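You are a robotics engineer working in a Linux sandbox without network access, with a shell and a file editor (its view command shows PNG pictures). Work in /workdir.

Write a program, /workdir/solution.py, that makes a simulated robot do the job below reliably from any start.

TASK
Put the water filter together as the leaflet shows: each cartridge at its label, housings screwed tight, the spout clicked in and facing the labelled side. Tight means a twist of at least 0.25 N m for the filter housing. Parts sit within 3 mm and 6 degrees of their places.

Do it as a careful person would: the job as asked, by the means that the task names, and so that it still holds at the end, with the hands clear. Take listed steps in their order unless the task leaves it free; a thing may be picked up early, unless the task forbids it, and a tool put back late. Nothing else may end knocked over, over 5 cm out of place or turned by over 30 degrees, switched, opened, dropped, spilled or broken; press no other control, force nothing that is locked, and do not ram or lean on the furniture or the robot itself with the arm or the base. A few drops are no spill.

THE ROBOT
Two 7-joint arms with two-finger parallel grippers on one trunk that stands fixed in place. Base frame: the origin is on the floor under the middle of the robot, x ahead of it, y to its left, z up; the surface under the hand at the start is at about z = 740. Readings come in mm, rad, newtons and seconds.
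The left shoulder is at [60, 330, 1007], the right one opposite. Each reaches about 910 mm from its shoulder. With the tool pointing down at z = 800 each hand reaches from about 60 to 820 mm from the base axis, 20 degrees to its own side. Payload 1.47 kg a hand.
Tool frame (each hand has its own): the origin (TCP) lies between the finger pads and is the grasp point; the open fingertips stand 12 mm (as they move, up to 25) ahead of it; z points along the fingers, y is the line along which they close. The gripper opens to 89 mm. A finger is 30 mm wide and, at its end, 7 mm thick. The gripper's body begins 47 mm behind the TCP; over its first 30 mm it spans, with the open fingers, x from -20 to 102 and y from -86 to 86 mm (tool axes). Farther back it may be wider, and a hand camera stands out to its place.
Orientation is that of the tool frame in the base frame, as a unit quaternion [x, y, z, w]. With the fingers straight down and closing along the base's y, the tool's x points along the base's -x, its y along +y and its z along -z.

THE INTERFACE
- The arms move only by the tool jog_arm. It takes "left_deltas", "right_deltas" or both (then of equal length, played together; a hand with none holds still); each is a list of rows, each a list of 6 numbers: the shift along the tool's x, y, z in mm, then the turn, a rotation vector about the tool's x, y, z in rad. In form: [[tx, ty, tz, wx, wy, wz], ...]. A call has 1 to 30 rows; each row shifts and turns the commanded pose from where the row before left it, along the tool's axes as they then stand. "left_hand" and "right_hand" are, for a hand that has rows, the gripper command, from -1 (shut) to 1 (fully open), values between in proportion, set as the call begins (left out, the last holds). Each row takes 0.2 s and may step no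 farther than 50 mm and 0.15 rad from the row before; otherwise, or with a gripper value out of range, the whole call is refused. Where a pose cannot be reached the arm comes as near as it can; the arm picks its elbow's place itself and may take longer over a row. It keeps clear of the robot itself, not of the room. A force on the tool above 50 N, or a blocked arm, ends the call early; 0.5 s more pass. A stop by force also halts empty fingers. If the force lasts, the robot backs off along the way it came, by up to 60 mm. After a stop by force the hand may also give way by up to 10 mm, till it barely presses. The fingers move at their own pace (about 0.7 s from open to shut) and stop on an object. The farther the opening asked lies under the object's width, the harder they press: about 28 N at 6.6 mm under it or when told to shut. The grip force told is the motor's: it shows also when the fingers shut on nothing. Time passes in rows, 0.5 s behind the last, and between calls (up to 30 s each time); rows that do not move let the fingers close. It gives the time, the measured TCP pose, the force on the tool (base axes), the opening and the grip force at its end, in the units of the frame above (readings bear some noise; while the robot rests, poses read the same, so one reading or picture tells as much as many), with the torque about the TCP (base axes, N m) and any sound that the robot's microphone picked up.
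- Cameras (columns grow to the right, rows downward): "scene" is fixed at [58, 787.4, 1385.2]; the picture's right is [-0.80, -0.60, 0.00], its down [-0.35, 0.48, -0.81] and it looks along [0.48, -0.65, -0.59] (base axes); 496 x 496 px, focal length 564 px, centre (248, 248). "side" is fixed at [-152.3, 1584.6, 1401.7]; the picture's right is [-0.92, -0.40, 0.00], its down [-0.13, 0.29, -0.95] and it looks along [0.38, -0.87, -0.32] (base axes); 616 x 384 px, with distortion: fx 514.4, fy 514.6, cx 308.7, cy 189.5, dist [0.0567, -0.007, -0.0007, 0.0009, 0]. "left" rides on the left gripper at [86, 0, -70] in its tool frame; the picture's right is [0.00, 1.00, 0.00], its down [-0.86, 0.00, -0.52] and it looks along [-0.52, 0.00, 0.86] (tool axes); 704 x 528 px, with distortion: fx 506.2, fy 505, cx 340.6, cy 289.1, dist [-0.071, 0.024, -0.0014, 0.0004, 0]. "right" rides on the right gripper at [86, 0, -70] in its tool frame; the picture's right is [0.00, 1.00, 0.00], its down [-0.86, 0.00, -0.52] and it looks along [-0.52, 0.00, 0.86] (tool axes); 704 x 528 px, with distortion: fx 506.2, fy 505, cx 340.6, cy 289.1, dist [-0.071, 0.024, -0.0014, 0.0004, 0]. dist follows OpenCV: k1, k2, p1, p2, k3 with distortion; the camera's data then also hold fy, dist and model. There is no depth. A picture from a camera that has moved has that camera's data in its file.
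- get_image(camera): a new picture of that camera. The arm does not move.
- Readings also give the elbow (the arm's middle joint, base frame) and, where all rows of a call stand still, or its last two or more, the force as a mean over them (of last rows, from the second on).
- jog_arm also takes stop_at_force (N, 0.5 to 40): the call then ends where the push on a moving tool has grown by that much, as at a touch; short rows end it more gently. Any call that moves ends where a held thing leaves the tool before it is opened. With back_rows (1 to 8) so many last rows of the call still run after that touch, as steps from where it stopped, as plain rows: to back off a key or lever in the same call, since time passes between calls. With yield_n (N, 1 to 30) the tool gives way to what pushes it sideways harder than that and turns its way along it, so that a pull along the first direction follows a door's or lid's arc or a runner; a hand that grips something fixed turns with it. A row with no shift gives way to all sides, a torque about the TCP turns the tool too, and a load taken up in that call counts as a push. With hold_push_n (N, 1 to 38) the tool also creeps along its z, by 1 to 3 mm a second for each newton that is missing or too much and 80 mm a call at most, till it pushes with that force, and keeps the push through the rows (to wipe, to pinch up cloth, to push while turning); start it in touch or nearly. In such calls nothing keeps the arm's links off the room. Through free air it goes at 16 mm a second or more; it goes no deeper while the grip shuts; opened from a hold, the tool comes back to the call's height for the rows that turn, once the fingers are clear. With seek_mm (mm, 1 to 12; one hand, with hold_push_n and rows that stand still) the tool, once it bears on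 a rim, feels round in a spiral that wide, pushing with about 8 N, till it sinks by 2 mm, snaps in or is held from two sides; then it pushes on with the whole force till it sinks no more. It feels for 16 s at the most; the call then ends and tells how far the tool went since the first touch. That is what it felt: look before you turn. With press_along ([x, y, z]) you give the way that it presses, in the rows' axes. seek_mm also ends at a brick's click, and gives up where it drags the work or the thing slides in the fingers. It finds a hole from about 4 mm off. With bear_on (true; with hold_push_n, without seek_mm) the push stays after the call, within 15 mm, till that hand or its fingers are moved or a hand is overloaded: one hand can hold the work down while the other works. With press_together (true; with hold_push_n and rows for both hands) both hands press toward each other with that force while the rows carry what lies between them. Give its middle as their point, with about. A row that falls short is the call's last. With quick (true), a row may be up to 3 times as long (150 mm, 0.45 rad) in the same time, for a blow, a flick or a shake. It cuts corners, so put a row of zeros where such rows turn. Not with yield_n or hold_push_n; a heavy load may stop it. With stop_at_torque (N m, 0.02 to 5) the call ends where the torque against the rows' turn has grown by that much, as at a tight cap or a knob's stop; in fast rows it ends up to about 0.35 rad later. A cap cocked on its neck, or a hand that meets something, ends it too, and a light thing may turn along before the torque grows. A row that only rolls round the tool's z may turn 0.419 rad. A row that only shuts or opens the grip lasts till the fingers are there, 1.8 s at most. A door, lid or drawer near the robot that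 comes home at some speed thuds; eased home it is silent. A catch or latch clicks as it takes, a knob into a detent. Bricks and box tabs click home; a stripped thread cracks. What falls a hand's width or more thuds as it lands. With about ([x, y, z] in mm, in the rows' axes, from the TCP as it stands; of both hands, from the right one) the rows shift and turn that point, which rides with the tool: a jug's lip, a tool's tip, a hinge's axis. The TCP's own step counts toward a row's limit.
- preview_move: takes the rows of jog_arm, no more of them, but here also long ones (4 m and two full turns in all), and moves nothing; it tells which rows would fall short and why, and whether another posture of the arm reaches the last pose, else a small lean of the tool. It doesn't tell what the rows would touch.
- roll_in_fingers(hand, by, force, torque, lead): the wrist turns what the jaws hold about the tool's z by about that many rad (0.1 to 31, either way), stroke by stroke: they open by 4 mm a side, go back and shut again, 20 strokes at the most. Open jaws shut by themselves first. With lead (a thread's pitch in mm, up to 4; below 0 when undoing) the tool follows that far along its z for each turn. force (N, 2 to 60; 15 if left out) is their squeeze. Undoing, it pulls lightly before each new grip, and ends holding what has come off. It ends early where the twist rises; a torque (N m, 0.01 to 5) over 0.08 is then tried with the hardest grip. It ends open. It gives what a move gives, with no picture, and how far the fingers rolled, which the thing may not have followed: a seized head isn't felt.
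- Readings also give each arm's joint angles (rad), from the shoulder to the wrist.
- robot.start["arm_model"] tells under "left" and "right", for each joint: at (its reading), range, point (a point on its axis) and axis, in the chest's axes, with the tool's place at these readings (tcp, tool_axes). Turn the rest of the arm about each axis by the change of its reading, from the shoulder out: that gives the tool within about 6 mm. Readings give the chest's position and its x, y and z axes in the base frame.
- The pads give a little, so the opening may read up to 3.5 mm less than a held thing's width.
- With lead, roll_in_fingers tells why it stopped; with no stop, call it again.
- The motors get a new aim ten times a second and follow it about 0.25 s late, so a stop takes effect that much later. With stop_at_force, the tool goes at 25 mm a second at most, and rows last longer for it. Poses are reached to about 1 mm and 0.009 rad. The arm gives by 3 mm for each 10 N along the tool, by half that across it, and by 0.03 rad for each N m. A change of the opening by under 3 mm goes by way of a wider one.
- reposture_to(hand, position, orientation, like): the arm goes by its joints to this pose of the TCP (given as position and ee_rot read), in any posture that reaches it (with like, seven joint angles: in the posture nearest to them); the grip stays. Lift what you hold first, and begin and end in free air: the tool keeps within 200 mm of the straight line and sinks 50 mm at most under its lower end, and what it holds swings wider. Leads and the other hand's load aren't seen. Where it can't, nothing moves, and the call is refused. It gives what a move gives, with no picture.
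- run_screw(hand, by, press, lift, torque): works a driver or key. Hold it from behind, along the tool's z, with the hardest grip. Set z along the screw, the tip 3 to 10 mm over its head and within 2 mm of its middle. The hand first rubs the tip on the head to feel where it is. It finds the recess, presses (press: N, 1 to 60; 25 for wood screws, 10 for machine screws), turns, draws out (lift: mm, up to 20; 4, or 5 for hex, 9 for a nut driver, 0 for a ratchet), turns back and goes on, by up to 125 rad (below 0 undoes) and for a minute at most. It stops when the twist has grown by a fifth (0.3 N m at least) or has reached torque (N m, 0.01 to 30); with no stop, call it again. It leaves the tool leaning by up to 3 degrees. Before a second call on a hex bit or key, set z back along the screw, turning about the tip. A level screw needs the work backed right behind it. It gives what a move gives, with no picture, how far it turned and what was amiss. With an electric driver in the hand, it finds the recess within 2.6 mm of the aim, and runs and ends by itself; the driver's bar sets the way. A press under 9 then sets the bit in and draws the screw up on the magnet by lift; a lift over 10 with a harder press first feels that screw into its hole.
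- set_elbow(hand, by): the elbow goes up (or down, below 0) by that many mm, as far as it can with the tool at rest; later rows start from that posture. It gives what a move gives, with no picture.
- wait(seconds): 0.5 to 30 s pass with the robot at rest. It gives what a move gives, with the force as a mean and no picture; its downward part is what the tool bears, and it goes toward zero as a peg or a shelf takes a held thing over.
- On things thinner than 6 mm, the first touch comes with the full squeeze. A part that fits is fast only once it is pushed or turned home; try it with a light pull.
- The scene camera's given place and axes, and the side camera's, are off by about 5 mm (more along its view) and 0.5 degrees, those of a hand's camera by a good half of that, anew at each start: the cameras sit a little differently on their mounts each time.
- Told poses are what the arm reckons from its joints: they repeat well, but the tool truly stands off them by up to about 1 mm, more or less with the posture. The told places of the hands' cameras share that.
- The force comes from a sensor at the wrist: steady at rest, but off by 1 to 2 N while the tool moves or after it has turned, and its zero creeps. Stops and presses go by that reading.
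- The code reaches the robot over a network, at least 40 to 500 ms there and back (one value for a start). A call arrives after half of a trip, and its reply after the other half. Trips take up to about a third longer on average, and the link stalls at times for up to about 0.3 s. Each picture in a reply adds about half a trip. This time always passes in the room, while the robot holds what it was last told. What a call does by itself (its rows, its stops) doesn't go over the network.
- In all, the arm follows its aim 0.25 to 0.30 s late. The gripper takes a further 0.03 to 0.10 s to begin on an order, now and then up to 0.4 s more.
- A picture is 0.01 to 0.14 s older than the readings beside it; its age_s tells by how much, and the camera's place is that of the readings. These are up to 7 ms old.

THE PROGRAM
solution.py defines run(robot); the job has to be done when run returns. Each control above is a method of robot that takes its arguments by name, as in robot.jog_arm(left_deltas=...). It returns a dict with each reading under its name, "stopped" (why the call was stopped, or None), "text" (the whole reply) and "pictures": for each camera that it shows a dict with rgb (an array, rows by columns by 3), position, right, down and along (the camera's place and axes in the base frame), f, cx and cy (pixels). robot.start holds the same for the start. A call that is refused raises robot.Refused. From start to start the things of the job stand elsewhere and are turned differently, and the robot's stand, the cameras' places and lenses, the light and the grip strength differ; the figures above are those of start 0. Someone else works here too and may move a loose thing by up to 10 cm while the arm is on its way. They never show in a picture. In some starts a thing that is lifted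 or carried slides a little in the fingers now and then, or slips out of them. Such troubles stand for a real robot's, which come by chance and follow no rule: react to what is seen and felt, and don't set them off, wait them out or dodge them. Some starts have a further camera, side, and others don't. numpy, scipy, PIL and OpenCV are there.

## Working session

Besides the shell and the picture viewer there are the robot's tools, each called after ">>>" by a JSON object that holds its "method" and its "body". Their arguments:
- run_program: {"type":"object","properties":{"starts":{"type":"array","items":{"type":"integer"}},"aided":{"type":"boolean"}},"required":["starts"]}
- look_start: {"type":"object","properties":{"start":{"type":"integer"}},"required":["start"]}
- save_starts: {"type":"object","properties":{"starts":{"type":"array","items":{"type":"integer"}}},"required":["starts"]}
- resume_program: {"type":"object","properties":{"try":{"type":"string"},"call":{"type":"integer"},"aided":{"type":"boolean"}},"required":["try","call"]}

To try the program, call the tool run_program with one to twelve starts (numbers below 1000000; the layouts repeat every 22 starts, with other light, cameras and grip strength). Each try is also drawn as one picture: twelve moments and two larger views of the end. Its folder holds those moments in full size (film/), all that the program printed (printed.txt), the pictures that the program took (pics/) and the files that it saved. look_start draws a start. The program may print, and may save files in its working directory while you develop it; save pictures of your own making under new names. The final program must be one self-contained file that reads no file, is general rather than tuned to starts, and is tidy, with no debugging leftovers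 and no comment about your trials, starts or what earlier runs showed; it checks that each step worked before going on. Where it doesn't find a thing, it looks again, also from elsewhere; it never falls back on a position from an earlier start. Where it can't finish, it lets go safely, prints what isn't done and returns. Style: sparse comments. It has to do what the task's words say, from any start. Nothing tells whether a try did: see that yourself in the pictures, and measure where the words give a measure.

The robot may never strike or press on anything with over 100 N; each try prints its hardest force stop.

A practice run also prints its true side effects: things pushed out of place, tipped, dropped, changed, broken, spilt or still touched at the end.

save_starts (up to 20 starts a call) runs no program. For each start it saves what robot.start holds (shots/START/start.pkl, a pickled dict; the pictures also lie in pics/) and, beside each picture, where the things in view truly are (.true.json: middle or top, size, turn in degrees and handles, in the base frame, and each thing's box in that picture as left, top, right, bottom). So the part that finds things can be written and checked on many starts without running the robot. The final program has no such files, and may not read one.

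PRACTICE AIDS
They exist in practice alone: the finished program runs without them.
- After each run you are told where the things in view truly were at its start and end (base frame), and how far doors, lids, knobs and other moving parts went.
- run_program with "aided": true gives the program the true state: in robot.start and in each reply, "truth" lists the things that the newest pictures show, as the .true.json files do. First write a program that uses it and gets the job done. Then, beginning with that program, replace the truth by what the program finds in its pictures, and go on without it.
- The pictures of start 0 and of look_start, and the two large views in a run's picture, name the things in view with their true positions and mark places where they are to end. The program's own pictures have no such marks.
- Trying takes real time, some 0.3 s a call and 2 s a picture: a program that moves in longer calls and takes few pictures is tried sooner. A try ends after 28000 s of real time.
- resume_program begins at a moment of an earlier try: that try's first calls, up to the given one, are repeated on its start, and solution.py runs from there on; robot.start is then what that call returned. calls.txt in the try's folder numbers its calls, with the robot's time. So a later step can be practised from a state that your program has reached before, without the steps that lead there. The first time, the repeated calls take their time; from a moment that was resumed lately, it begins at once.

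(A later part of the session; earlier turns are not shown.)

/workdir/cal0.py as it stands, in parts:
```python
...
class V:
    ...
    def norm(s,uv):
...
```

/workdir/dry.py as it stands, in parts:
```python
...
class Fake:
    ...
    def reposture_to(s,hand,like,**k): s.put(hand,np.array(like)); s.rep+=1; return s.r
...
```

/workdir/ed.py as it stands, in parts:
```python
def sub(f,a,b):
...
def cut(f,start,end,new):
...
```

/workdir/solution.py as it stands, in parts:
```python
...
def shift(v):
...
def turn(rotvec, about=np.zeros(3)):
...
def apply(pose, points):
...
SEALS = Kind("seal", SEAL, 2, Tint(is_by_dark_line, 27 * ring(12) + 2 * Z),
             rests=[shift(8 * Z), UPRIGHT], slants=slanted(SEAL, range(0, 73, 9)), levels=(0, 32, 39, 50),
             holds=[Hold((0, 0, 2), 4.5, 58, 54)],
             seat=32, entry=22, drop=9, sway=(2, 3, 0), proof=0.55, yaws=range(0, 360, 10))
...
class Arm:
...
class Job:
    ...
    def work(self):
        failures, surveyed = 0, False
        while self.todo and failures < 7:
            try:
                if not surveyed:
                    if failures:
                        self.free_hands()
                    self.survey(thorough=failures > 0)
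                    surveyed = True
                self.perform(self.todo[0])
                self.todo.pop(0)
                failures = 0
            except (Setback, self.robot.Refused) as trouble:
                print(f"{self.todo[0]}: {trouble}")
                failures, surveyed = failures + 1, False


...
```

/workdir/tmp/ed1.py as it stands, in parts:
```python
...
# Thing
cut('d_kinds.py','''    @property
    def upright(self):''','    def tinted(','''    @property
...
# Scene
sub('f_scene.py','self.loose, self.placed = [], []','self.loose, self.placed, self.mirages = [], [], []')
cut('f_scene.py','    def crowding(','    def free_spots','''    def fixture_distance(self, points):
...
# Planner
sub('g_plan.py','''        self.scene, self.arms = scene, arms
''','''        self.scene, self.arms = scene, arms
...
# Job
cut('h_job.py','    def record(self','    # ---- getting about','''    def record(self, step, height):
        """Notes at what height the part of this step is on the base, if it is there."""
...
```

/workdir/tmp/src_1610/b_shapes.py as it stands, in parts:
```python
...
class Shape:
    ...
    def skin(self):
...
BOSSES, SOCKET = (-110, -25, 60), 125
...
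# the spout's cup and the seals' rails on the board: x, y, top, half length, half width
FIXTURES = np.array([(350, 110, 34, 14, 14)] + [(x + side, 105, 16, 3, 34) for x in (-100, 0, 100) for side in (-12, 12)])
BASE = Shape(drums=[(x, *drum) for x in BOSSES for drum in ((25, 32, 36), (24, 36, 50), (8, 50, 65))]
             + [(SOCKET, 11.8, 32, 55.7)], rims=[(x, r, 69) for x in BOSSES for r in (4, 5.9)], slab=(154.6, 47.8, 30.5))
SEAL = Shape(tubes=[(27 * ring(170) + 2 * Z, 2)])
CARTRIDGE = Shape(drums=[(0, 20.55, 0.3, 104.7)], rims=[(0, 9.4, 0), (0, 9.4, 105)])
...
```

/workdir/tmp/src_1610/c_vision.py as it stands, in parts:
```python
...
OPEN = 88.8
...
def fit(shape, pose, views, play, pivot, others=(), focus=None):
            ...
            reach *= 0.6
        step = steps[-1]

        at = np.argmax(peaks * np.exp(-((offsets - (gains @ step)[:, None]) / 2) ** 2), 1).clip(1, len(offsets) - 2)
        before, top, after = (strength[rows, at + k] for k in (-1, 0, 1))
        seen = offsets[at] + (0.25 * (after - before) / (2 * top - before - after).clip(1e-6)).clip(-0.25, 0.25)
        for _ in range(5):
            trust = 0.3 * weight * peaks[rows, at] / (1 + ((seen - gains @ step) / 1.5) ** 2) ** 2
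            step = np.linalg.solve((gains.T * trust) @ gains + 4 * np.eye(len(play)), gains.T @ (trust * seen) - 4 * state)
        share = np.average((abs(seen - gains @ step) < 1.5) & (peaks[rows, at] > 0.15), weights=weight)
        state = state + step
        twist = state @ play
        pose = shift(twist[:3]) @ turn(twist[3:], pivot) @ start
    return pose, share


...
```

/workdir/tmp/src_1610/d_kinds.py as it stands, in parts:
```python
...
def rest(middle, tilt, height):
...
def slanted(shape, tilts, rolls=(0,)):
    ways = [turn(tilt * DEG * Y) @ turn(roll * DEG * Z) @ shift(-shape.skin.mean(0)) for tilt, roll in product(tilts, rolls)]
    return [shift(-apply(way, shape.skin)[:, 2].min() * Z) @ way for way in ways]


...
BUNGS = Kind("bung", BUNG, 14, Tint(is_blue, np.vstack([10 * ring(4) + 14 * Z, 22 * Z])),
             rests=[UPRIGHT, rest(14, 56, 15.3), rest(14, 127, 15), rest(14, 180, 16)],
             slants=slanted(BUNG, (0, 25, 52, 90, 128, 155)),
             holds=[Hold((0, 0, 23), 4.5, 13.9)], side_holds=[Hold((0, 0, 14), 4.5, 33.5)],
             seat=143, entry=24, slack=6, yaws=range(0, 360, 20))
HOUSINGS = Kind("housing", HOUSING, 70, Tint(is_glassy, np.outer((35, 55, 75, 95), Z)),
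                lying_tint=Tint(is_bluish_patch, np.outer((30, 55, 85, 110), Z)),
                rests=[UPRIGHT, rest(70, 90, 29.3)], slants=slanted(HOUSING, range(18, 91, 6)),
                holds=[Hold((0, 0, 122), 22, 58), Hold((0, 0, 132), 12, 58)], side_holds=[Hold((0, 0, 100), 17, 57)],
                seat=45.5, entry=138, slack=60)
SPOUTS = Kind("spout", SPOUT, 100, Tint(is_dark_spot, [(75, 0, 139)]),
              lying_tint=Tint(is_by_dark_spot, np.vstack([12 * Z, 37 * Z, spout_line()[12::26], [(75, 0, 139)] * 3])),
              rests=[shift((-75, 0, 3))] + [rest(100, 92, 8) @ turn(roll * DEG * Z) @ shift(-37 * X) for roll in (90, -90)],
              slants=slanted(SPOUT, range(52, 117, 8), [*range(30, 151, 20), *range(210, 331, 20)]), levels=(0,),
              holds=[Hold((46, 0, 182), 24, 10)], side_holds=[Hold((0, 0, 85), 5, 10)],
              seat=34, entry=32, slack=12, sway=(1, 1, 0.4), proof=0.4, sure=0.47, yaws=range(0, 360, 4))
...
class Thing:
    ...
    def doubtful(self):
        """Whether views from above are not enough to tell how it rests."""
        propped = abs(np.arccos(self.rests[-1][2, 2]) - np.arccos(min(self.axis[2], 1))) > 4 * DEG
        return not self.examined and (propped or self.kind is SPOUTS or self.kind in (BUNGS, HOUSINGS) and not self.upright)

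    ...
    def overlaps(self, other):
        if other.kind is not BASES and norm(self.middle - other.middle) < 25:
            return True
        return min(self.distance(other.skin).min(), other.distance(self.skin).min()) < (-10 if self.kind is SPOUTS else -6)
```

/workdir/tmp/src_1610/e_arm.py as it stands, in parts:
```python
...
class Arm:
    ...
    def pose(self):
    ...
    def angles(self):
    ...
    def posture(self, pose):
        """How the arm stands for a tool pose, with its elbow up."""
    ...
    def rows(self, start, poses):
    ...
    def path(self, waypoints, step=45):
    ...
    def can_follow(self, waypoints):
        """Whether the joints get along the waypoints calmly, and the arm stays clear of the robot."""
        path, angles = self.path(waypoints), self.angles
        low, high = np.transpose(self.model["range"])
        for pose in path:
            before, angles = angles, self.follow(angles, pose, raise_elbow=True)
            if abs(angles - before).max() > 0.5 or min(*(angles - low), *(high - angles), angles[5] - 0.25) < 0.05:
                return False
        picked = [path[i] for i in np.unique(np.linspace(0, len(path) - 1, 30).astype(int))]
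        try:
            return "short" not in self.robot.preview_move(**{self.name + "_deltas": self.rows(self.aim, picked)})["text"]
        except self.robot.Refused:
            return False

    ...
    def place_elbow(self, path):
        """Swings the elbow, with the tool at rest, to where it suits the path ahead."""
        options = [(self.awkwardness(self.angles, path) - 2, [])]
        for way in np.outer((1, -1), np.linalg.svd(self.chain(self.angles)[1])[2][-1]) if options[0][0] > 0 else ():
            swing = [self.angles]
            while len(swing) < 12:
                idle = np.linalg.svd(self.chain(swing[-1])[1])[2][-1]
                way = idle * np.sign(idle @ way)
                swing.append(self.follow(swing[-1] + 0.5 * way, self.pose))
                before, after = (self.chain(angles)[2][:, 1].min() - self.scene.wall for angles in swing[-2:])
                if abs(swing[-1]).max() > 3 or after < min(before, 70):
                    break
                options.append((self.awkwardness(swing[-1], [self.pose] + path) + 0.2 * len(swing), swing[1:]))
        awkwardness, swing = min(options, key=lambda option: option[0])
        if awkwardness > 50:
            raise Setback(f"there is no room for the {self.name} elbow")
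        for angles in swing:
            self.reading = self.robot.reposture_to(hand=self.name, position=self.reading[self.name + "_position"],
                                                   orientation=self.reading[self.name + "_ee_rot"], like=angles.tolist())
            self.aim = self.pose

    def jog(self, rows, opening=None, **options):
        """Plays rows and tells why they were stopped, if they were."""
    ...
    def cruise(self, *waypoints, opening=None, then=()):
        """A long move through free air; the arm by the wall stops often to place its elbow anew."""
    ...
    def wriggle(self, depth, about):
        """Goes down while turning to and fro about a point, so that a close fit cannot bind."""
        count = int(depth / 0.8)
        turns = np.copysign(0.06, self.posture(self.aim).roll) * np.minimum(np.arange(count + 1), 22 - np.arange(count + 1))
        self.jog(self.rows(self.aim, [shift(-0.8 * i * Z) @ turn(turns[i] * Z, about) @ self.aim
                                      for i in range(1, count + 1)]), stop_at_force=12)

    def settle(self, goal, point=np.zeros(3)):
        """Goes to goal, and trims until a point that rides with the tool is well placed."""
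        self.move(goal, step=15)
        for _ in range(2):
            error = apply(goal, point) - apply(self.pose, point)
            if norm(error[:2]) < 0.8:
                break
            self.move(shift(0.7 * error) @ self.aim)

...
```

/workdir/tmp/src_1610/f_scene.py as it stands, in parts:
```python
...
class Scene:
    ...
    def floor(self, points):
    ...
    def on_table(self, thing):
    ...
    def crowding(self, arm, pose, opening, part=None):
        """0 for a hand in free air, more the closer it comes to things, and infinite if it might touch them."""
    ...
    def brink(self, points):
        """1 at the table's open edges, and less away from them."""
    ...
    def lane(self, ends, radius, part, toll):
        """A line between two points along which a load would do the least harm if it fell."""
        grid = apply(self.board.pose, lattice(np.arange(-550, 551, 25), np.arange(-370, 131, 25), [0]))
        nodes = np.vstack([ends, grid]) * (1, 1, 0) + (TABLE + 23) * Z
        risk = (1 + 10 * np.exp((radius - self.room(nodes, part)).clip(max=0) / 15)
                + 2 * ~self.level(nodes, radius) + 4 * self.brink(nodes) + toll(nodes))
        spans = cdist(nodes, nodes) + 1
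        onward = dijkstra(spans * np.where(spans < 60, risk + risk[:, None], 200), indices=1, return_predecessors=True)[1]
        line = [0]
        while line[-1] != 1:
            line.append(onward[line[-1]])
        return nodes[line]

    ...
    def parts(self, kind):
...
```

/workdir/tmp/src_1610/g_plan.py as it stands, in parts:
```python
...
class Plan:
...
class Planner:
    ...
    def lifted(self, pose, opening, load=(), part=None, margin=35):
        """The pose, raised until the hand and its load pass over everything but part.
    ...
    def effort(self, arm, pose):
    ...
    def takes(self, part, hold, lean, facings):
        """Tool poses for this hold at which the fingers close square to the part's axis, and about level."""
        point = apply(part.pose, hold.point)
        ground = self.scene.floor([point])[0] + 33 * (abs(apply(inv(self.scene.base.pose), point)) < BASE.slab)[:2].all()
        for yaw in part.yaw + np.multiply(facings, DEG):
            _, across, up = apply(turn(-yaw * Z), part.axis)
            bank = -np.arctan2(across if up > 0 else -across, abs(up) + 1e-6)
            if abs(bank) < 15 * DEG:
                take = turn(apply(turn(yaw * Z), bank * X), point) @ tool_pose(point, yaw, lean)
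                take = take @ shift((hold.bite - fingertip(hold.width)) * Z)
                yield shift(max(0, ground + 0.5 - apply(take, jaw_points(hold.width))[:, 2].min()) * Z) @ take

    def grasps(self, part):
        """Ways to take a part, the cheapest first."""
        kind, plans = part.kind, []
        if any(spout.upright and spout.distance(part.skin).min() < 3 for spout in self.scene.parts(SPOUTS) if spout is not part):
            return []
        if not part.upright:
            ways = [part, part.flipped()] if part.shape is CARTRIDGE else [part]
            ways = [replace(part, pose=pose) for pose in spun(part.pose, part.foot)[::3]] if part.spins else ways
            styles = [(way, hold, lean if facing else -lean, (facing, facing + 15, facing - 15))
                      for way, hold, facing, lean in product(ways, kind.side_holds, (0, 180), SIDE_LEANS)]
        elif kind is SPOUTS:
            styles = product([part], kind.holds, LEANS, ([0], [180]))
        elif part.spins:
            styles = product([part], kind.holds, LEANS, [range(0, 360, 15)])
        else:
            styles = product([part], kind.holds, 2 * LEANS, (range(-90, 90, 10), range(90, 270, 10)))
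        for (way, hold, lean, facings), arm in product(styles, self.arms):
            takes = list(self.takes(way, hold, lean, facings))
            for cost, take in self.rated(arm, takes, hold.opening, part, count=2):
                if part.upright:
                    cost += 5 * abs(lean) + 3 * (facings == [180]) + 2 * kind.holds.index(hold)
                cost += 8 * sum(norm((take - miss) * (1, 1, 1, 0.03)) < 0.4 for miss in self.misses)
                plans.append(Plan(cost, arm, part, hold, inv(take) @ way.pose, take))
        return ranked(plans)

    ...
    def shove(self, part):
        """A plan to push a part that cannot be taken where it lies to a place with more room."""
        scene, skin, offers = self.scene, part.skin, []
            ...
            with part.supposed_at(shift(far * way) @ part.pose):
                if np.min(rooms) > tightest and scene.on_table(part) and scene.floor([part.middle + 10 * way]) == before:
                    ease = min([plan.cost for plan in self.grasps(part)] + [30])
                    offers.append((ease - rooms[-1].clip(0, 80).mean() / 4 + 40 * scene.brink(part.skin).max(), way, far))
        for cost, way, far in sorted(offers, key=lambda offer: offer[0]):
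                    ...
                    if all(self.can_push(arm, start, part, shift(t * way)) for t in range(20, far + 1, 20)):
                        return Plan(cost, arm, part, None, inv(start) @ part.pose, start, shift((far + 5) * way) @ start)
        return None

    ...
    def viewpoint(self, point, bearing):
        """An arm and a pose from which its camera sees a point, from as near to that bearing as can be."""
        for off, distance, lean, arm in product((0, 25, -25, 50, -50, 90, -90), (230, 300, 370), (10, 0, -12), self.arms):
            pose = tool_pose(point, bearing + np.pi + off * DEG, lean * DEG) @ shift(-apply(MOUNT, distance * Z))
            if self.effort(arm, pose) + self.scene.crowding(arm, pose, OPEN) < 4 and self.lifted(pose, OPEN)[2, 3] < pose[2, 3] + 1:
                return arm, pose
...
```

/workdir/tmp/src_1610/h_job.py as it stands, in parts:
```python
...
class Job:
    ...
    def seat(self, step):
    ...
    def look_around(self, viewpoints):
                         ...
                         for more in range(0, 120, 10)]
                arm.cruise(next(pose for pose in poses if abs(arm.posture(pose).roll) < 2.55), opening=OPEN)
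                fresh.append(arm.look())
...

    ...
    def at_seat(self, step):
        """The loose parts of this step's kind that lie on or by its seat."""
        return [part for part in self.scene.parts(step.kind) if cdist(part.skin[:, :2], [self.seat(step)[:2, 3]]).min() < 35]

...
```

```bash
cd /workdir && cat > tmp/b.py <<'E'
from ed import *
sub('b_shapes.py','''FIXTURES = np.array([(350, 110, 34, 14, 14)] + [(x + side''','''FIXTURES = np.array([(350, 110, 34, 14, 14)]
                    + [(x + side''')
sub('b_shapes.py','''             + [(SOCKET, 11.8, 32, 55.7)], rims=[(x, r, 69) for x in BOSSES for r in (4, 5.9)], slab=(154.6, 47.8, 30.5))''','''             + [(SOCKET, 11.8, 32, 55.7)],
             rims=[(x, r, 69) for x in BOSSES for r in (4, 5.9)], slab=(154.6, 47.8, 30.5))''')
sub('c_vision.py','''            step = np.linalg.solve((gains.T * trust) @ gains + 4 * np.eye(len(play)), gains.T @ (trust * seen) - 4 * state)''','''            step = np.linalg.solve((gains.T * trust) @ gains + 4 * np.eye(len(play)),
                                   gains.T @ (trust * seen) - 4 * state)''')
sub('d_kinds.py','''@ shift(-shape.skin.mean(0)) for tilt, roll in product(tilts, rolls)]''','''@ shift(-shape.skin.mean(0))
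            for tilt, roll in product(tilts, rolls)]''')
sub('d_kinds.py','''rests=[shift((-75, 0, 3))] + [rest(100''','''rests=[shift((-75, 0, 3))]
              + [rest(100''')
sub('d_kinds.py','''        return not self.examined and (propped or self.kind is SPOUTS or self.kind in (BUNGS, HOUSINGS) and not self.upright)''','''        two_ended = self.kind in (BUNGS, HOUSINGS) and not self.upright
        return not self.examined and (propped or two_ended or self.kind is SPOUTS)''')
sub('d_kinds.py','''        return min(self.distance(other.skin).min(), other.distance(self.skin).min()) < (-10 if self.kind is SPOUTS else -6)''','''        gap = min(self.distance(other.skin).min(), other.distance(self.skin).min())
        return gap < (-10 if self.kind is SPOUTS else -6)''')
sub('e_arm.py','''        picked = [path[i] for i in np.unique(np.linspace(0, len(path) - 1, 30).astype(int))]
''','''        rows = self.rows(self.aim, [path[i] for i in np.unique(np.linspace(0, len(path) - 1, 30).astype(int))])
''')
sub('e_arm.py','''self.rows(self.aim, picked)}''','''rows}''')
sub('e_arm.py','''            self.reading = self.robot.reposture_to(hand=self.name, position=self.reading[self.name + "_position"],
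                                                   orientation=self.reading[self.name + "_ee_rot"], like=angles.tolist())''','''            self.reading = self.robot.reposture_to(hand=self.name, like=angles.tolist(),
                                                   position=self.reading[self.name + "_position"],
                                                   orientation=self.reading[self.name + "_ee_rot"])''')
cut('e_arm.py','''        count = int(depth / 0.8)''','''    def settle(''','''        twist = np.copysign(0.06, self.posture(self.aim).roll) * Z
        poses = [shift(-0.8 * i * Z) @ turn(min(i, 22 - i) * twist, about) @ self.aim
                 for i in range(1, int(depth / 0.8) + 1)]
        self.jog(self.rows(self.aim, poses), stop_at_force=12)

''')
sub('f_scene.py','''        onward = dijkstra(spans * np.where(spans < 60, risk + risk[:, None], 200), indices=1, return_predecessors=True)[1]''','''        costs = spans * np.where(spans < 60, risk + risk[:, None], 200)
        onward = dijkstra(costs, indices=1, return_predecessors=True)[1]''')
sub('g_plan.py','''        ground = self.scene.floor([point])[0] + 33 * (abs(apply(inv(self.scene.base.pose), point)) < BASE.slab)[:2].all()''','''        on_base = (abs(apply(inv(self.scene.base.pose), point)) < BASE.slab)[:2].all()
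        ground = self.scene.floor([point])[0] + 33 * on_base''')
sub('g_plan.py','''        if any(spout.upright and spout.distance(part.skin).min() < 3 for spout in self.scene.parts(SPOUTS) if spout is not part):''','''        spouts = [spout for spout in self.scene.parts(SPOUTS) if spout.upright and spout is not part]
        if any(spout.distance(part.skin).min() < 3 for spout in spouts):''')
sub('g_plan.py','''                if np.min(rooms) > tightest and scene.on_table(part) and scene.floor([part.middle + 10 * way]) == before:
                    ease = min([plan.cost for plan in self.grasps(part)] + [30])
                    offers.append((ease - rooms[-1].clip(0, 80).mean() / 4 + 40 * scene.brink(part.skin).max(), way, far))''','''                level = scene.floor([part.middle + 10 * way]) == before
                if level and np.min(rooms) > tightest and scene.on_table(part):
                    cost = min([plan.cost for plan in self.grasps(part)] + [30]) + 40 * scene.brink(part.skin).max()
                    offers.append((cost - rooms[-1].clip(0, 80).mean() / 4, way, far))''')
sub('g_plan.py','''                        return Plan(cost, arm, part, None, inv(start) @ part.pose, start, shift((far + 5) * way) @ start)''','''                        end = shift((far + 5) * way) @ start
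                        return Plan(cost, arm, part, None, inv(start) @ part.pose, start, end)''')
sub('g_plan.py','''        for off, distance, lean, arm in product((0, 25, -25, 50, -50, 90, -90), (230, 300, 370), (10, 0, -12), self.arms):''','''        offsets = 0, 25, -25, 50, -50, 90, -90
        for off, distance, lean, arm in product(offsets, (230, 300, 370), (10, 0, -12), self.arms):''')
sub('g_plan.py','''            if self.effort(arm, pose) + self.scene.crowding(arm, pose, OPEN) < 4 and self.lifted(pose, OPEN)[2, 3] < pose[2, 3] + 1:''','''            easy = self.effort(arm, pose) + self.scene.crowding(arm, pose, OPEN) < 4
            if easy and self.lifted(pose, OPEN)[2, 3] < pose[2, 3] + 1:''')
sub('h_job.py','''        return [part for part in self.scene.parts(step.kind) if cdist(part.skin[:, :2], [self.seat(step)[:2, 3]]).min() < 35]''','''        seat = self.seat(step)[:2, 3]
        return [part for part in self.scene.parts(step.kind) if cdist(part.skin[:, :2], [seat]).min() < 35]''')
sub('h_job.py','''arm.cruise(next(pose for pose in poses if abs(arm.posture(pose).roll) < 2.55), opening=OPEN)''','''arm.cruise(min(poses, key=lambda pose: max(abs(arm.posture(pose).roll), 2.55)), opening=OPEN)''')
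E
./py tmp/b.py && ./mk final && ./py tmp/a.py | tail -4; grep -n "#" solution.py | grep -v "# ----" | cut -c1-140; (./py dry.py 14 > tmp/o1.txt 2>&1 &) ; ./py dry.py 7; sleep 45; cat tmp/o1.txt
```

```text
is_dark_spot {'blue', 'red'}
outline {'spacing', 'eye'}
outline {'spacing'}
attrs set()
181:# the spout's cup and the seals' rails on the board: x, y, top, half length, half width
474:Tint = namedtuple("Tint", "test core")  # a colour, and points of a part that show it
496:    rests: list  # ways to rest on the floor, upright first
497:    slants: list = ()  # ways to rest against something
498:    levels: tuple = (0, 32)  # heights over the floor at which it may do so
502:    seat: float = 0  # height of its foot over the base's foot when it is put in
503:    entry: float = 0  # height over the seat at which it is still free
504:    slack: float = 0  # height over the seat under which it cannot miss any more
505:    drop: float = 0  # height over the seat at which it is let go
506:    sway: tuple = (0.5, 1, 0)  # degrees by which it may turn in the fingers
508:    proof: float = 0.42  # share of its outline that must be seen
509:    sure: float = 0.6  # share that ends the search for it
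1180:    hold: Hold  # None if the part is only pushed
1181:    held: np.ndarray  # the part's pose in the tool frame
1182:    take: np.ndarray  # the tool's poses where it grips and where it lets go
1184:    aside: bool = False  # whether it ends on a free spot rather than at a seat
1207:        self.misses = []  # tool poses at which a grip has failed
1461:    height: float = None  # of its part's foot, once that is seen in place
7 -35.0 13 sea:r2 sea:l2 sea:r2 sed:l0 car:l0 min:r1 bun:l1 bun:r1 bun:l3 hou:r2 hou:r1 hou:r1 spo:r0 | wall 101 rep 9 cpu 42
14 65.0 13 sea:l3 sea:l4 sea:r5 sed:l0 car:l0 min:l1 bun:l1 bun:l1 bun~:l0(192/16>120/16) bun~:l1(300/38>120/-33) bun~:l1(120/32>105/-24) bun:l1 hou~:r3(179/10>180/10) hou~:l2(180/-44>30/46) hou:l0 !FLIP hou:r3 hou:r2 spo:r1 | wall 92 rep 8 cpu 81
```

```bash
cd /workdir && ./mk final && cp -r src tmp/src_1640 && cp solution.py tmp/solution_1640.py && md5sum solution.py
```

```text
392eda87cdd3666a1dffc5d967cc727b  solution.py
```

>>> {"method": "run_program", "body": {"starts": [110,111,112,113,114,115,116,117]}}

```text
start 110: the program ran to its end; ended at 1177 s after 473 calls; force stops 0; side effects: none; picture: runs/033_start110/film.png
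truly, at the start (base frame, mm): housing seal middle [718.0, 215.0, 758.0], turned -90.0 degrees; sediment cartridge middle [581.0, 413.0, 800.0], turned -54.0 degrees; cartridge bung middle [735.0, 326.0, 763.0], turned 126.0 degrees; housing seal middle [718.0, 115.0, 758.0], turned -90.0 degrees; carbon cartridge middle [379.0, 422.0, 760.0], turned 89.0 degrees; cartridge bung middle [440.0, 507.0, 755.0], turned -57.0 degrees; housing seal middle [718.0, 15.0, 758.0], turned -90.0 degrees; mineral cartridge middle [538.0, 333.0, 800.0], turned -113.0 degrees; cartridge bung middle [672.0, 412.0, 763.0], turned -19.0 degrees; filter housing middle [380.0, -70.0, 770.0], turned 90.0 degrees; filter housing middle [557.0, -215.0, 820.0], turned -131.0 degrees; filter housing middle [616.0, -103.0, 820.0], turned 82.0 degrees; filter spout middle [710.0, -198.0, 852.0], turned -160.0 degrees; filter base middle [593.0, 115.0, 783.0], turned -90.0 degrees
truly, at the end (base frame, mm): housing seal middle [593.0, 225.0, 783.0], turned -170.0 degrees; sediment cartridge middle [593.0, 225.0, 851.0], turned -114.0 degrees; cartridge bung middle [593.0, 140.0, 907.0], turned 82.0 degrees; housing seal middle [593.0, 140.0, 783.0], turned -140.0 degrees; carbon cartridge middle [593.0, 140.0, 851.0], turned 60.0 degrees; cartridge bung middle [593.0, 55.0, 907.0], turned -117.0 degrees; housing seal middle [592.0, 55.0, 783.0], turned -13.0 degrees; mineral cartridge middle [593.0, 55.0, 851.0], turned -173.0 degrees; cartridge bung middle [593.0, 225.0, 907.0], turned -49.0 degrees; filter housing middle [593.0, 55.0, 857.0], turned 142.0 degrees; filter housing middle [593.0, 140.0, 857.0], turned -171.0 degrees; filter housing middle [593.0, 225.0, 857.0], turned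 104.0 degrees; filter spout middle [557.0, -10.0, 883.0], turned -90.0 degrees; filter base middle [593.0, 115.0, 783.0], turned -90.0 degrees; prep board middle [613.0, 115.0, 757.0], turned -90.0 degrees; leaflet middle [883.0, 115.0, 873.0], turned -90.0 degrees
The filter is assembled.

start 111: the program ran to its end; ended at 1472 s after 652 calls; force stops 0; side effects: none; picture: runs/033_start111/film.png
truly, at the start (base frame, mm): housing seal middle [718.0, 165.0, 758.0], turned -90.0 degrees; sediment cartridge middle [341.0, 369.0, 792.0], turned 127.0 degrees; cartridge bung middle [501.0, 1.0, 763.0], turned 98.0 degrees; housing seal middle [718.0, 65.0, 758.0], turned -90.0 degrees; carbon cartridge middle [348.0, 483.0, 792.0], turned 168.0 degrees; cartridge bung middle [642.0, 535.0, 755.0], turned 130.0 degrees; housing seal middle [718.0, -35.0, 758.0], turned -90.0 degrees; mineral cartridge middle [298.0, 150.0, 792.0], turned -135.0 degrees; cartridge bung middle [629.0, 377.0, 763.0], turned 82.0 degrees; filter housing middle [373.0, -217.0, 770.0], turned -89.0 degrees; filter housing middle [581.0, -296.0, 820.0], turned -170.0 degrees; filter housing middle [601.0, -173.0, 820.0], turned -15.0 degrees; filter spout middle [710.0, -248.0, 852.0], turned -160.0 degrees; filter base middle [593.0, 65.0, 783.0], turned -90.0 degrees; prep board middle [613.0, 65.0, 757.0], turned -90.0 degrees
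truly, at the end (base frame, mm): housing seal middle [593.0, 175.0, 783.0], turned -27.0 degrees; sediment cartridge middle [593.0, 175.0, 851.0], turned 127.0 degrees; cartridge bung middle [593.0, 5.0, 907.0], turned 113.0 degrees; housing seal middle [593.0, 91.0, 783.0], turned 175.0 degrees; carbon cartridge middle [593.0, 90.0, 851.0], turned 60.0 degrees; cartridge bung middle [594.0, 175.0, 907.0], turned 100.0 degrees; housing seal middle [594.0, 6.0, 783.0], turned -117.0 degrees; mineral cartridge middle [593.0, 5.0, 851.0], turned 75.0 degrees; cartridge bung middle [594.0, 90.0, 907.0], turned 52.0 degrees; filter housing middle [593.0, 5.0, 857.0], turned -20.0 degrees; filter housing middle [593.0, 90.0, 857.0], turned 151.0 degrees; filter housing middle [593.0, 175.0, 857.0], turned -22.0 degrees; filter spout middle [557.0, -60.0, 883.0], turned -90.0 degrees; filter base middle [593.0, 65.0, 783.0], turned -90.0 degrees; prep board middle [613.0, 65.0, 757.0], turned -90.0 degrees; leaflet middle [883.0, 65.0, 873.0], turned -90.0 degrees
seal at place 1: the seal at place 1 is not seen in place
seal at place 1: the seal at place 1 is not seen in place
seal at place 3: the seal at place 3 is not seen in place
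The filter is assembled.

start 112: the program ran to its end; ended at 1139 s after 414 calls; force stops 0; side effects: none; picture: runs/033_start112/film.png
truly, at the start (base frame, mm): housing seal middle [718.0, 115.0, 758.0], turned -90.0 degrees; sediment cartridge middle [486.0, 403.0, 800.0], turned -4.0 degrees; cartridge bung middle [501.0, 29.0, 763.0], turned 131.0 degrees; housing seal middle [718.0, 15.0, 758.0], turned -90.0 degrees; carbon cartridge middle [591.0, 523.0, 792.0], turned -77.0 degrees; cartridge bung middle [751.0, 255.0, 763.0], turned -27.0 degrees; housing seal middle [718.0, -85.0, 758.0], turned -90.0 degrees; mineral cartridge middle [409.0, 224.0, 792.0], turned 170.0 degrees; cartridge bung middle [551.0, 396.0, 763.0], turned -7.0 degrees; filter housing middle [477.0, -108.0, 820.0], turned -113.0 degrees; filter housing middle [527.0, -343.0, 820.0], turned -179.0 degrees; filter housing middle [605.0, -228.0, 820.0], turned -153.0 degrees; filter spout middle [710.0, -298.0, 852.0], turned -160.0 degrees; filter base middle [593.0, 15.0, 783.0], turned -90.0 degrees; prep board middle [613.0, 15.0, 757.0], turned -90.0 degrees
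truly, at the end (base frame, mm): housing seal middle [593.0, 125.0, 783.0], turned -85.0 degrees; sediment cartridge middle [594.0, 125.0, 851.0], turned -19.0 degrees; cartridge bung middle [593.0, -45.0, 907.0], turned 26.0 degrees; housing seal middle [594.0, -45.0, 783.0], turned 148.0 degrees; carbon cartridge middle [594.0, 40.0, 851.0], turned -168.0 degrees; cartridge bung middle [593.0, 40.0, 907.0], turned -72.0 degrees; housing seal middle [593.0, 40.0, 783.0], turned -80.0 degrees; mineral cartridge middle [593.0, -45.0, 851.0], turned 81.0 degrees; cartridge bung middle [594.0, 125.0, 907.0], turned -38.0 degrees; filter housing middle [594.0, 125.0, 857.0], turned -15.0 degrees; filter housing middle [594.0, 40.0, 857.0], turned 164.0 degrees; filter housing middle [593.0, -45.0, 857.0], turned -148.0 degrees; filter spout middle [557.0, -110.0, 883.0], turned -90.0 degrees; filter base middle [593.0, 15.0, 783.0], turned -90.0 degrees; prep board middle [613.0, 15.0, 757.0], turned -90.0 degrees; leaflet middle [883.0, 15.0, 873.0], turned -90.0 degrees
The filter is assembled.

start 113: the program ran to its end; ended at 937 s after 497 calls; force stops 0; side effects: none; picture: runs/033_start113/film.png
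truly, at the start (base frame, mm): housing seal middle [718.0, 265.0, 758.0], turned -90.0 degrees; sediment cartridge middle [352.0, 450.0, 792.0], turned -124.0 degrees; cartridge bung middle [528.0, 488.0, 763.0], turned -64.0 degrees; housing seal middle [718.0, 165.0, 758.0], turned -90.0 degrees; carbon cartridge middle [508.0, 592.0, 800.0], turned -74.0 degrees; cartridge bung middle [488.0, 255.0, 763.0], turned -35.0 degrees; housing seal middle [718.0, 65.0, 758.0], turned -90.0 degrees; mineral cartridge middle [539.0, 399.0, 800.0], turned -70.0 degrees; cartridge bung middle [709.0, 435.0, 763.0], turned 91.0 degrees; filter housing middle [499.0, -92.0, 820.0], turned 169.0 degrees; filter housing middle [611.0, -217.0, 820.0], turned 105.0 degrees; filter housing middle [690.0, -31.0, 820.0], turned 167.0 degrees; filter spout middle [710.0, -148.0, 852.0], turned -160.0 degrees; filter base middle [593.0, 165.0, 783.0], turned -90.0 degrees; prep board middle [613.0, 165.0, 757.0], turned -90.0 degrees
truly, at the end (base frame, mm): housing seal middle [593.0, 275.0, 783.0], turned -97.0 degrees; sediment cartridge middle [593.0, 275.0, 851.0], turned -154.0 degrees; cartridge bung middle [593.0, 189.0, 907.0], turned -95.0 degrees; housing seal middle [593.0, 190.0, 783.0], turned -141.0 degrees; carbon cartridge middle [593.0, 190.0, 851.0], turned 179.0 degrees; cartridge bung middle [383.0, 83.0, 755.0], turned 83.0 degrees; housing seal middle [593.0, 105.0, 783.0], turned -70.0 degrees; mineral cartridge middle [593.0, 105.0, 851.0], turned -145.0 degrees; cartridge bung middle [593.0, 275.0, 907.0], turned 77.0 degrees; filter housing middle [499.0, -92.0, 820.0], turned 170.0 degrees; filter housing middle [611.0, -217.0, 820.0], turned 105.0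 degrees; filter housing middle [690.0, -31.0, 820.0], turned 167.0 degrees; filter spout middle [709.0, -149.0, 852.0], turned -160.0 degrees; filter base middle [593.0, 165.0, 783.0], turned -90.0 degrees; prep board middle [613.0, 165.0, 757.0], turned -90.0 degrees
seal at place 1: the seal at place 1 is not seen in place
carbon cartridge at place 2: the left arm did not get where it was sent (stopped in row 6 (left hand): the held thing left the tool; the commanded pose is now the measured one)
bung at place 3: the left arm did not get where it was sent (stopped in row 15 (left hand): the held thing left the tool; the commanded pose is now the measured one)
bung at place 3: it found no way there; nothing moved
bung at place 3: it found no way there; nothing moved
bung at place 3: it found no way there; nothing moved
bung at place 3: it found no way there; nothing moved
bung at place 3: it found no way there; nothing moved
bung at place 3: it found no way there; nothing moved
Not done: bung at place 3, housing at place 1, housing at place 2, housing at place 3, spout

start 114: the program ran to its end; ended at 1073 s after 378 calls; force stops 0; side effects: none; picture: runs/033_start114/film.png
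truly, at the start (base frame, mm): housing seal middle [718.0, 215.0, 758.0], turned -90.0 degrees; sediment cartridge middle [581.0, 404.0, 800.0], turned 117.0 degrees; cartridge bung middle [511.0, 233.0, 763.0], turned -17.0 degrees; housing seal middle [718.0, 115.0, 758.0], turned -90.0 degrees; carbon cartridge middle [348.0, 483.0, 792.0], turned 13.0 degrees; cartridge bung middle [384.0, 423.0, 755.0], turned -100.0 degrees; housing seal middle [718.0, 15.0, 758.0], turned -90.0 degrees; mineral cartridge middle [349.0, 275.0, 792.0], turned 75.0 degrees; cartridge bung middle [545.0, 319.0, 763.0], turned 96.0 degrees; filter housing middle [467.0, -3.0, 820.0], turned 171.0 degrees; filter housing middle [554.0, -201.0, 820.0], turned -70.0 degrees; filter housing middle [616.0, -102.0, 820.0], turned -14.0 degrees; filter spout middle [710.0, -198.0, 852.0], turned -160.0 degrees; filter base middle [593.0, 115.0, 783.0], turned -90.0 degrees
truly, at the end (base frame, mm): housing seal middle [593.0, 225.0, 783.0], turned -39.0 degrees; sediment cartridge middle [593.0, 225.0, 851.0], turned 88.0 degrees; cartridge bung middle [593.0, 55.0, 907.0], turned -32.0 degrees; housing seal middle [593.0, 139.0, 783.0], turned -171.0 degrees; carbon cartridge middle [593.0, 140.0, 851.0], turned -91.0 degrees; cartridge bung middle [594.0, 140.0, 907.0], turned -130.0 degrees; housing seal middle [594.0, 55.0, 783.0], turned 144.0 degrees; mineral cartridge middle [593.0, 55.0, 851.0], turned 45.0 degrees; cartridge bung middle [593.0, 225.0, 907.0], turned 96.0 degrees; filter housing middle [594.0, 225.0, 857.0], turned -91.0 degrees; filter housing middle [594.0, 55.0, 857.0], turned 12.0 degrees; filter housing middle [594.0, 140.0, 857.0], turned 95.0 degrees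; filter spout middle [557.0, -10.0, 883.0], turned -90.0 degrees; filter base middle [594.0, 115.0, 783.0], turned -90.0 degrees; prep board middle [613.0, 115.0, 757.0], turned -90.0 degrees; leaflet middle [883.0, 115.0, 873.0], turned -90.0 degrees
The filter is assembled.

start 115: the program ran to its end; ended at 1043 s after 414 calls; force stops 0; side effects: none; picture: runs/033_start115/film.png
truly, at the start (base frame, mm): housing seal middle [718.0, 165.0, 758.0], turned -90.0 degrees; sediment cartridge middle [357.0, 319.0, 792.0], turned 36.0 degrees; cartridge bung middle [469.0, 219.0, 763.0], turned 146.0 degrees; housing seal middle [718.0, 65.0, 758.0], turned -90.0 degrees; carbon cartridge middle [628.0, 560.0, 792.0], turned -45.0 degrees; cartridge bung middle [751.0, 228.0, 763.0], turned 95.0 degrees; housing seal middle [718.0, -35.0, 758.0], turned -90.0 degrees; mineral cartridge middle [462.0, 297.0, 800.0], turned -143.0 degrees; cartridge bung middle [687.0, 257.0, 763.0], turned -132.0 degrees; filter housing middle [350.0, -61.0, 812.0], turned 116.0 degrees; filter housing middle [563.0, -311.0, 820.0], turned -113.0 degrees; filter housing middle [622.0, -203.0, 820.0], turned -23.0 degrees; filter spout middle [710.0, -248.0, 852.0], turned -160.0 degrees; filter base middle [593.0, 65.0, 783.0], turned -90.0 degrees; prep board middle [613.0, 65.0, 757.0], turned -90.0 degrees
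truly, at the end (base frame, mm): housing seal middle [592.0, 5.0, 783.0], turned -96.0 degrees; sediment cartridge middle [593.0, 175.0, 851.0], turned -9.0 degrees; cartridge bung middle [594.0, 90.0, 907.0], turned 86.0 degrees; housing seal middle [593.0, 175.0, 783.0], turned 159.0 degrees; carbon cartridge middle [593.0, 90.0, 851.0], turned -135.0 degrees; cartridge bung middle [593.0, 5.0, 907.0], turned 124.0 degrees; housing seal middle [593.0, 90.0, 783.0], turned -25.0 degrees; mineral cartridge middle [593.0, 5.0, 851.0], turned 141.0 degrees; cartridge bung middle [593.0, 175.0, 907.0], turned -133.0 degrees; filter housing middle [593.0, 175.0, 857.0], turned 151.0 degrees; filter housing middle [593.0, 90.0, 857.0], turned -152.0 degrees; filter housing middle [593.0, 5.0, 857.0], turned 90.0 degrees; filter spout middle [556.0, -60.0, 883.0], turned -90.0 degrees; filter base middle [593.0, 65.0, 783.0], turned -90.0 degrees; prep board middle [613.0, 65.0, 757.0], turned -90.0 degrees; leaflet middle [883.0, 65.0, 873.0], turned -90.0 degrees
The filter is assembled.

start 116: the program ran to its end; ended at 1560 s after 561 calls; force stops 0; side effects: none; picture: runs/033_start116/film.png
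truly, at the start (base frame, mm): housing seal middle [718.0, 165.0, 758.0], turned -90.0 degrees; sediment cartridge middle [366.0, 362.0, 760.0], turned 89.0 degrees; cartridge bung middle [647.0, 445.0, 763.0], turned 179.0 degrees; housing seal middle [718.0, 65.0, 758.0], turned -90.0 degrees; carbon cartridge middle [350.0, 432.0, 792.0], turned -77.0 degrees; cartridge bung middle [349.0, 73.0, 755.0], turned -46.0 degrees; housing seal middle [718.0, -35.0, 758.0], turned -90.0 degrees; mineral cartridge middle [595.0, 293.0, 800.0], turned -141.0 degrees; cartridge bung middle [535.0, 467.0, 763.0], turned 76.0 degrees; filter housing middle [497.0, -236.0, 820.0], turned 89.0 degrees; filter housing middle [625.0, -293.0, 820.0], turned -172.0 degrees; filter housing middle [643.0, -165.0, 820.0], turned -90.0 degrees; filter spout middle [710.0, -248.0, 852.0], turned -160.0 degrees; filter base middle [593.0, 65.0, 783.0], turned -90.0 degrees
truly, at the end (base frame, mm): housing seal middle [594.0, 175.0, 783.0], turned -170.0 degrees; sediment cartridge middle [594.0, 175.0, 851.0], turned 35.0 degrees; cartridge bung middle [594.0, 176.0, 907.0], turned 150.0 degrees; housing seal middle [594.0, 90.0, 783.0], turned -78.0 degrees; carbon cartridge middle [593.0, 90.0, 851.0], turned -167.0 degrees; cartridge bung middle [593.0, 5.0, 907.0], turned -74.0 degrees; housing seal middle [593.0, 5.0, 783.0], turned -95.0 degrees; mineral cartridge middle [594.0, 5.0, 851.0], turned 94.0 degrees; cartridge bung middle [592.0, 90.0, 907.0], turned 32.0 degrees; filter housing middle [594.0, 175.0, 857.0], turned 34.0 degrees; filter housing middle [593.0, 90.0, 857.0], turned 148.0 degrees; filter housing middle [593.0, 5.0, 857.0], turned 34.0 degrees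; filter spout middle [557.0, -59.0, 883.0], turned -90.0 degrees; filter base middle [593.0, 65.0, 783.0], turned -90.0 degrees; prep board middle [613.0, 65.0, 757.0], turned -90.0 degrees; leaflet middle [883.0, 65.0, 873.0], turned -90.0 degrees
seal at place 2: the seal at place 2 is not seen in place
sediment cartridge at place 1: the left arm did not get where it was sent (stopped in row 9 (left hand): the held thing left the tool; the commanded pose is now the measured one)
The filter is assembled.

start 117: the program ran to its end; ended at 1088 s after 429 calls; force stops 0; side effects: none; picture: runs/033_start117/film.png
truly, at the start (base frame, mm): housing seal middle [718.0, 65.0, 758.0], turned -90.0 degrees; sediment cartridge middle [354.0, 107.0, 792.0], turned -132.0 degrees; cartridge bung middle [615.0, 242.0, 763.0], turned 51.0 degrees; housing seal middle [718.0, -35.0, 758.0], turned -90.0 degrees; carbon cartridge middle [540.0, 261.0, 800.0], turned 140.0 degrees; cartridge bung middle [456.0, 2.0, 763.0], turned 168.0 degrees; housing seal middle [718.0, -135.0, 758.0], turned -90.0 degrees; mineral cartridge middle [494.0, 113.0, 800.0], turned -75.0 degrees; cartridge bung middle [394.0, 322.0, 755.0], turned -39.0 degrees; filter housing middle [458.0, -248.0, 820.0], turned -134.0 degrees; filter housing middle [583.0, -448.0, 820.0], turned -13.0 degrees; filter housing middle [643.0, -265.0, 820.0], turned -90.0 degrees; filter spout middle [710.0, -348.0, 852.0], turned -160.0 degrees; filter base middle [593.0, -35.0, 783.0], turned -90.0 degrees
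truly, at the end (base frame, mm): housing seal middle [593.0, -10.0, 783.0], turned -148.0 degrees; sediment cartridge middle [593.0, 75.0, 851.0], turned -116.0 degrees; cartridge bung middle [593.0, 75.0, 907.0], turned 36.0 degrees; housing seal middle [593.0, -95.0, 783.0], turned -155.0 degrees; carbon cartridge middle [593.0, -10.0, 851.0], turned 80.0 degrees; cartridge bung middle [593.0, -10.0, 907.0], turned 123.0 degrees; housing seal middle [593.0, 75.0, 783.0], turned -116.0 degrees; mineral cartridge middle [593.0, -94.0, 851.0], turned 91.0 degrees; cartridge bung middle [593.0, -94.0, 907.0], turned 157.0 degrees; filter housing middle [593.0, -10.0, 857.0], turned -142.0 degrees; filter housing middle [593.0, 75.0, 857.0], turned 98.0 degrees; filter housing middle [593.0, -95.0, 857.0], turned 68.0 degrees; filter spout middle [557.0, -159.0, 883.0], turned -91.0 degrees; filter base middle [593.0, -35.0, 783.0], turned -90.0 degrees; prep board middle [613.0, -35.0, 757.0], turned -90.0 degrees; leaflet middle [883.0, -35.0, 873.0], turned -90.0 degrees
The filter is assembled.
```

```bash
cd /workdir; tail -42 runs/033_start113/calls.txt | head -24 | tr '\n' ';'; echo; ls runs/033_start111/pics/*.png | xargs -n1 basename | sed -n 14,75p | sed 's/.png//; s/eft//; s/ight//' | tr '\n' ' '; echo;  ls runs/033_start113/pics/*.png | xargs -n1 basename | sed -n 14,40p | sed 's/.png//; s/eft//; s/ight//' | tr '\n' ' '; echo; ls runs/033_start116/pics/*.png | xargs -n1 basename | sed -n 14,45p | sed 's/.png//; s/eft//; s/ight//' | tr '\n' ' '
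```

```text
450 868.4 s jog_arm;451 870.3 s jog_arm;452 872.2 s jog_arm;453 873.6 s jog_arm;454 873.7 s get_image;455 875.2 s jog_arm;456 877.0 s jog_arm;457 877.1 s get_image;458 878.5 s jog_arm;459 882.0 s jog_arm;460 883.0 s jog_arm;461 884.9 s jog_arm;462 885.0 s get_image;463 889.3 s reposture_to;464 890.5 s reposture_to;465 891.6 s reposture_to;466 892.8 s reposture_to;467 894.0 s reposture_to;468 894.9 s jog_arm;469 897.1 s jog_arm;470 898.1 s jog_arm;471 903.5 s jog_arm;472 904.9 s jog_arm;473 907.1 s jog_arm;
032_r 035_r 039_r 046_l 049_l 057_l 061_l 068_l 077_l 079_l 081_l 084_l 086_l 091_r 093_r 097_r 100_r 104_r 110_r 117_l 121_l 128_l 132_l 138_l 146_l 148_l 150_l 153_l 155_l 159_r 162_r 165_r 168_r 171_r 177_r 184_l 187_l 194_l 198_l 203_l 207_l 210_l 216_l 220_l 225_l 233_r 236_r 243_r 247_r 252_r 261_l 263_l 265_l 267_l 269_l 273_r 275_r 279_r 282_r 285_r 291_l 297_r 
031_r 035_r 038_r 046_l 049_l 057_l 061_l 067_l 076_l 078_l 080_l 083_l 085_l 090_r 092_r 096_r 099_r 103_r 110_l 114_l 117_l 124_l 127_l 133_l 137_l 140_l 146_l 
033_r 037_r 041_r 048_l 051_l 060_l 064_l 073_l 077_l 080_l 087_l 091_l 097_l 105_l 108_l 110_l 112_l 114_l 119_r 121_r 125_r 128_r 131_r 137_l 141_l 144_l 151_l 154_l 160_l 170_r 173_r 181_r 
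```

```bash
cd /workdir && P=runs/033_start111/pics; Q=runs/033_start113/pics; R=runs/033_start116/pics; ./py montage.py tmp/m.png 4 0.55 $P/057_left.png $P/061_left.png $P/068_left.png $P/138_left.png $Q/061_left.png $Q/067_left.png $R/091_left.png $R/097_left.png $P/243_right.png $P/247_right.png $P/252_right.png $P/132_left.png
```

```text
(no output)
```

View /workdir/tmp/m.png

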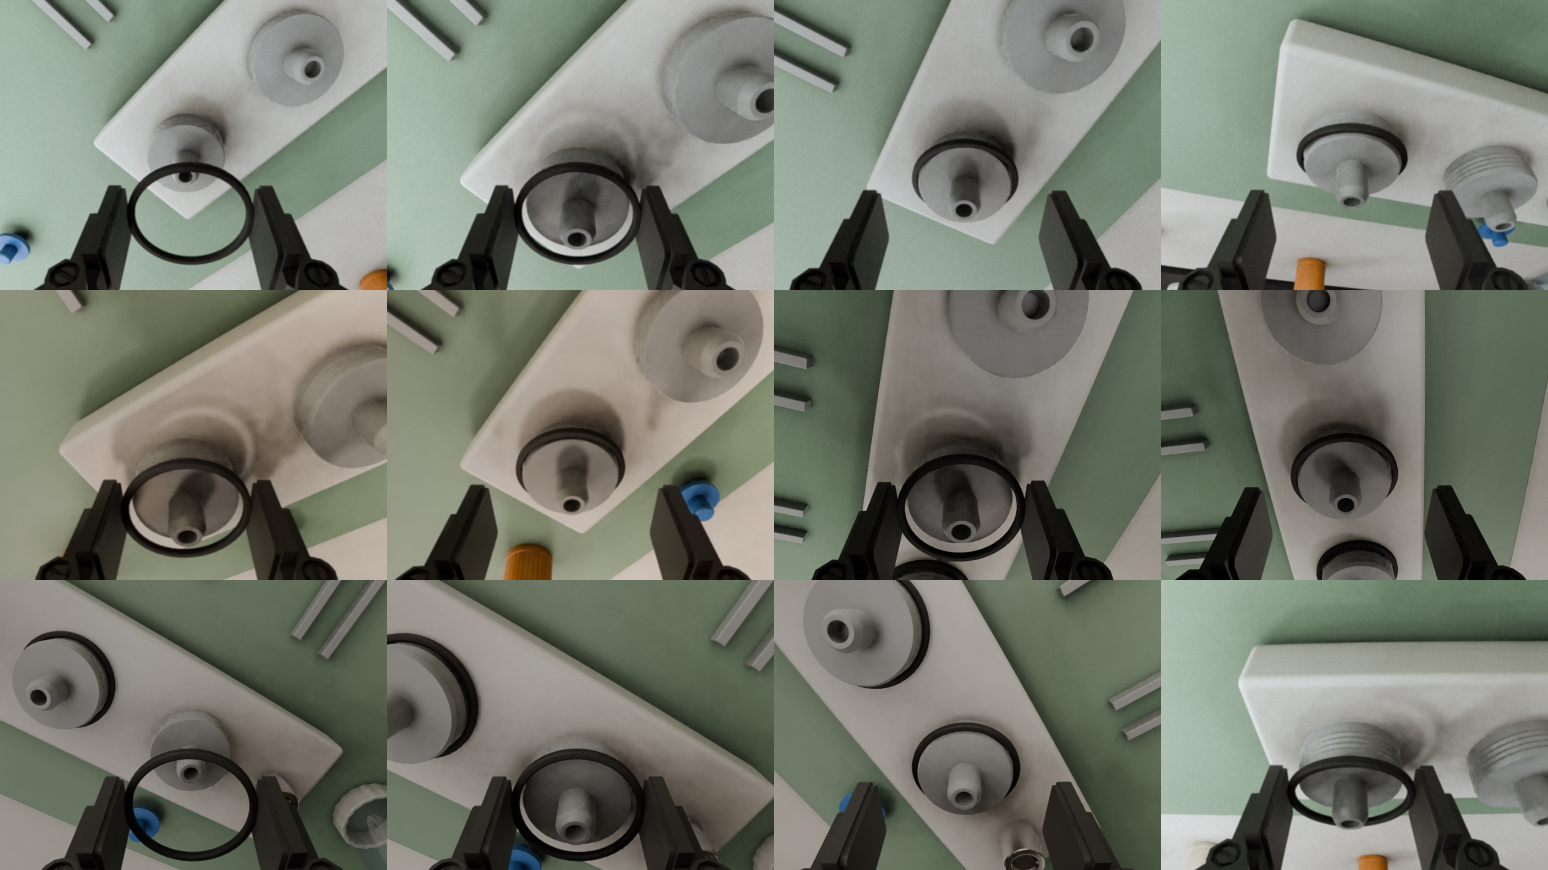

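```bash
cd /workdir && grep -c "seal at place . is not seen" runs/0{1[4-9],2[0-9],3[0-2]}_*/printed.txt | grep -v ":0"; cat > e13.py <<'E'


_jinit2 = Job.__init__
def _only_seals(self, robot):
    _jinit2(self, robot)
Job.__init__ = _only_seals
_perf = Job.perform
def _perform(self, step):
    if step.kind is not SEALS:
        self.todo[1:] = []
        return
    _perf(self, step)
Job.perform = _perform
_wr = Arm.wriggle
def _seal_truth(arm, about, tag):
    out = arm.robot.get_image(camera=arm.name)
    t = min((t for t in out['truth'] if 'seal' in t['name']), key=lambda t: norm(t['centre'] - about))
    b = [t for t in out['truth'] if 'base' in t['name']][0]
    seat = np.array(b['centre']) + (0, -min(BOSSES, key=lambda x: abs(b['centre'][1] - x - about[1])), 0)
    _L(tag, 'seal-seat', t['centre'] - seat, 'tilt', t.get('tilt'), 'aim err', about - seat, 'F', arm.reading[arm.name + '_contact_force'], 'op', arm.opening, arm.reading[arm.name + '_grasp_force'], arm.reading['stopped'])
def _wriggle(self, depth, about):
    _seal_truth(self, about, 'BEFORE')
    _wr(self, depth, about)
    _seal_truth(self, about, f'AFTER {depth:.1f}')
Arm.wriggle = _wriggle
E
./mk e13.py; sed -i 's/failures < 7/failures < 3/' solution.py
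```

```text
runs/020_start59/printed.txt:1
runs/022_start62/printed.txt:1
runs/022_start64/printed.txt:1
runs/022_start70/printed.txt:1
runs/023_start66/printed.txt:1
runs/023_start71/printed.txt:1
runs/023_start73/printed.txt:1
```

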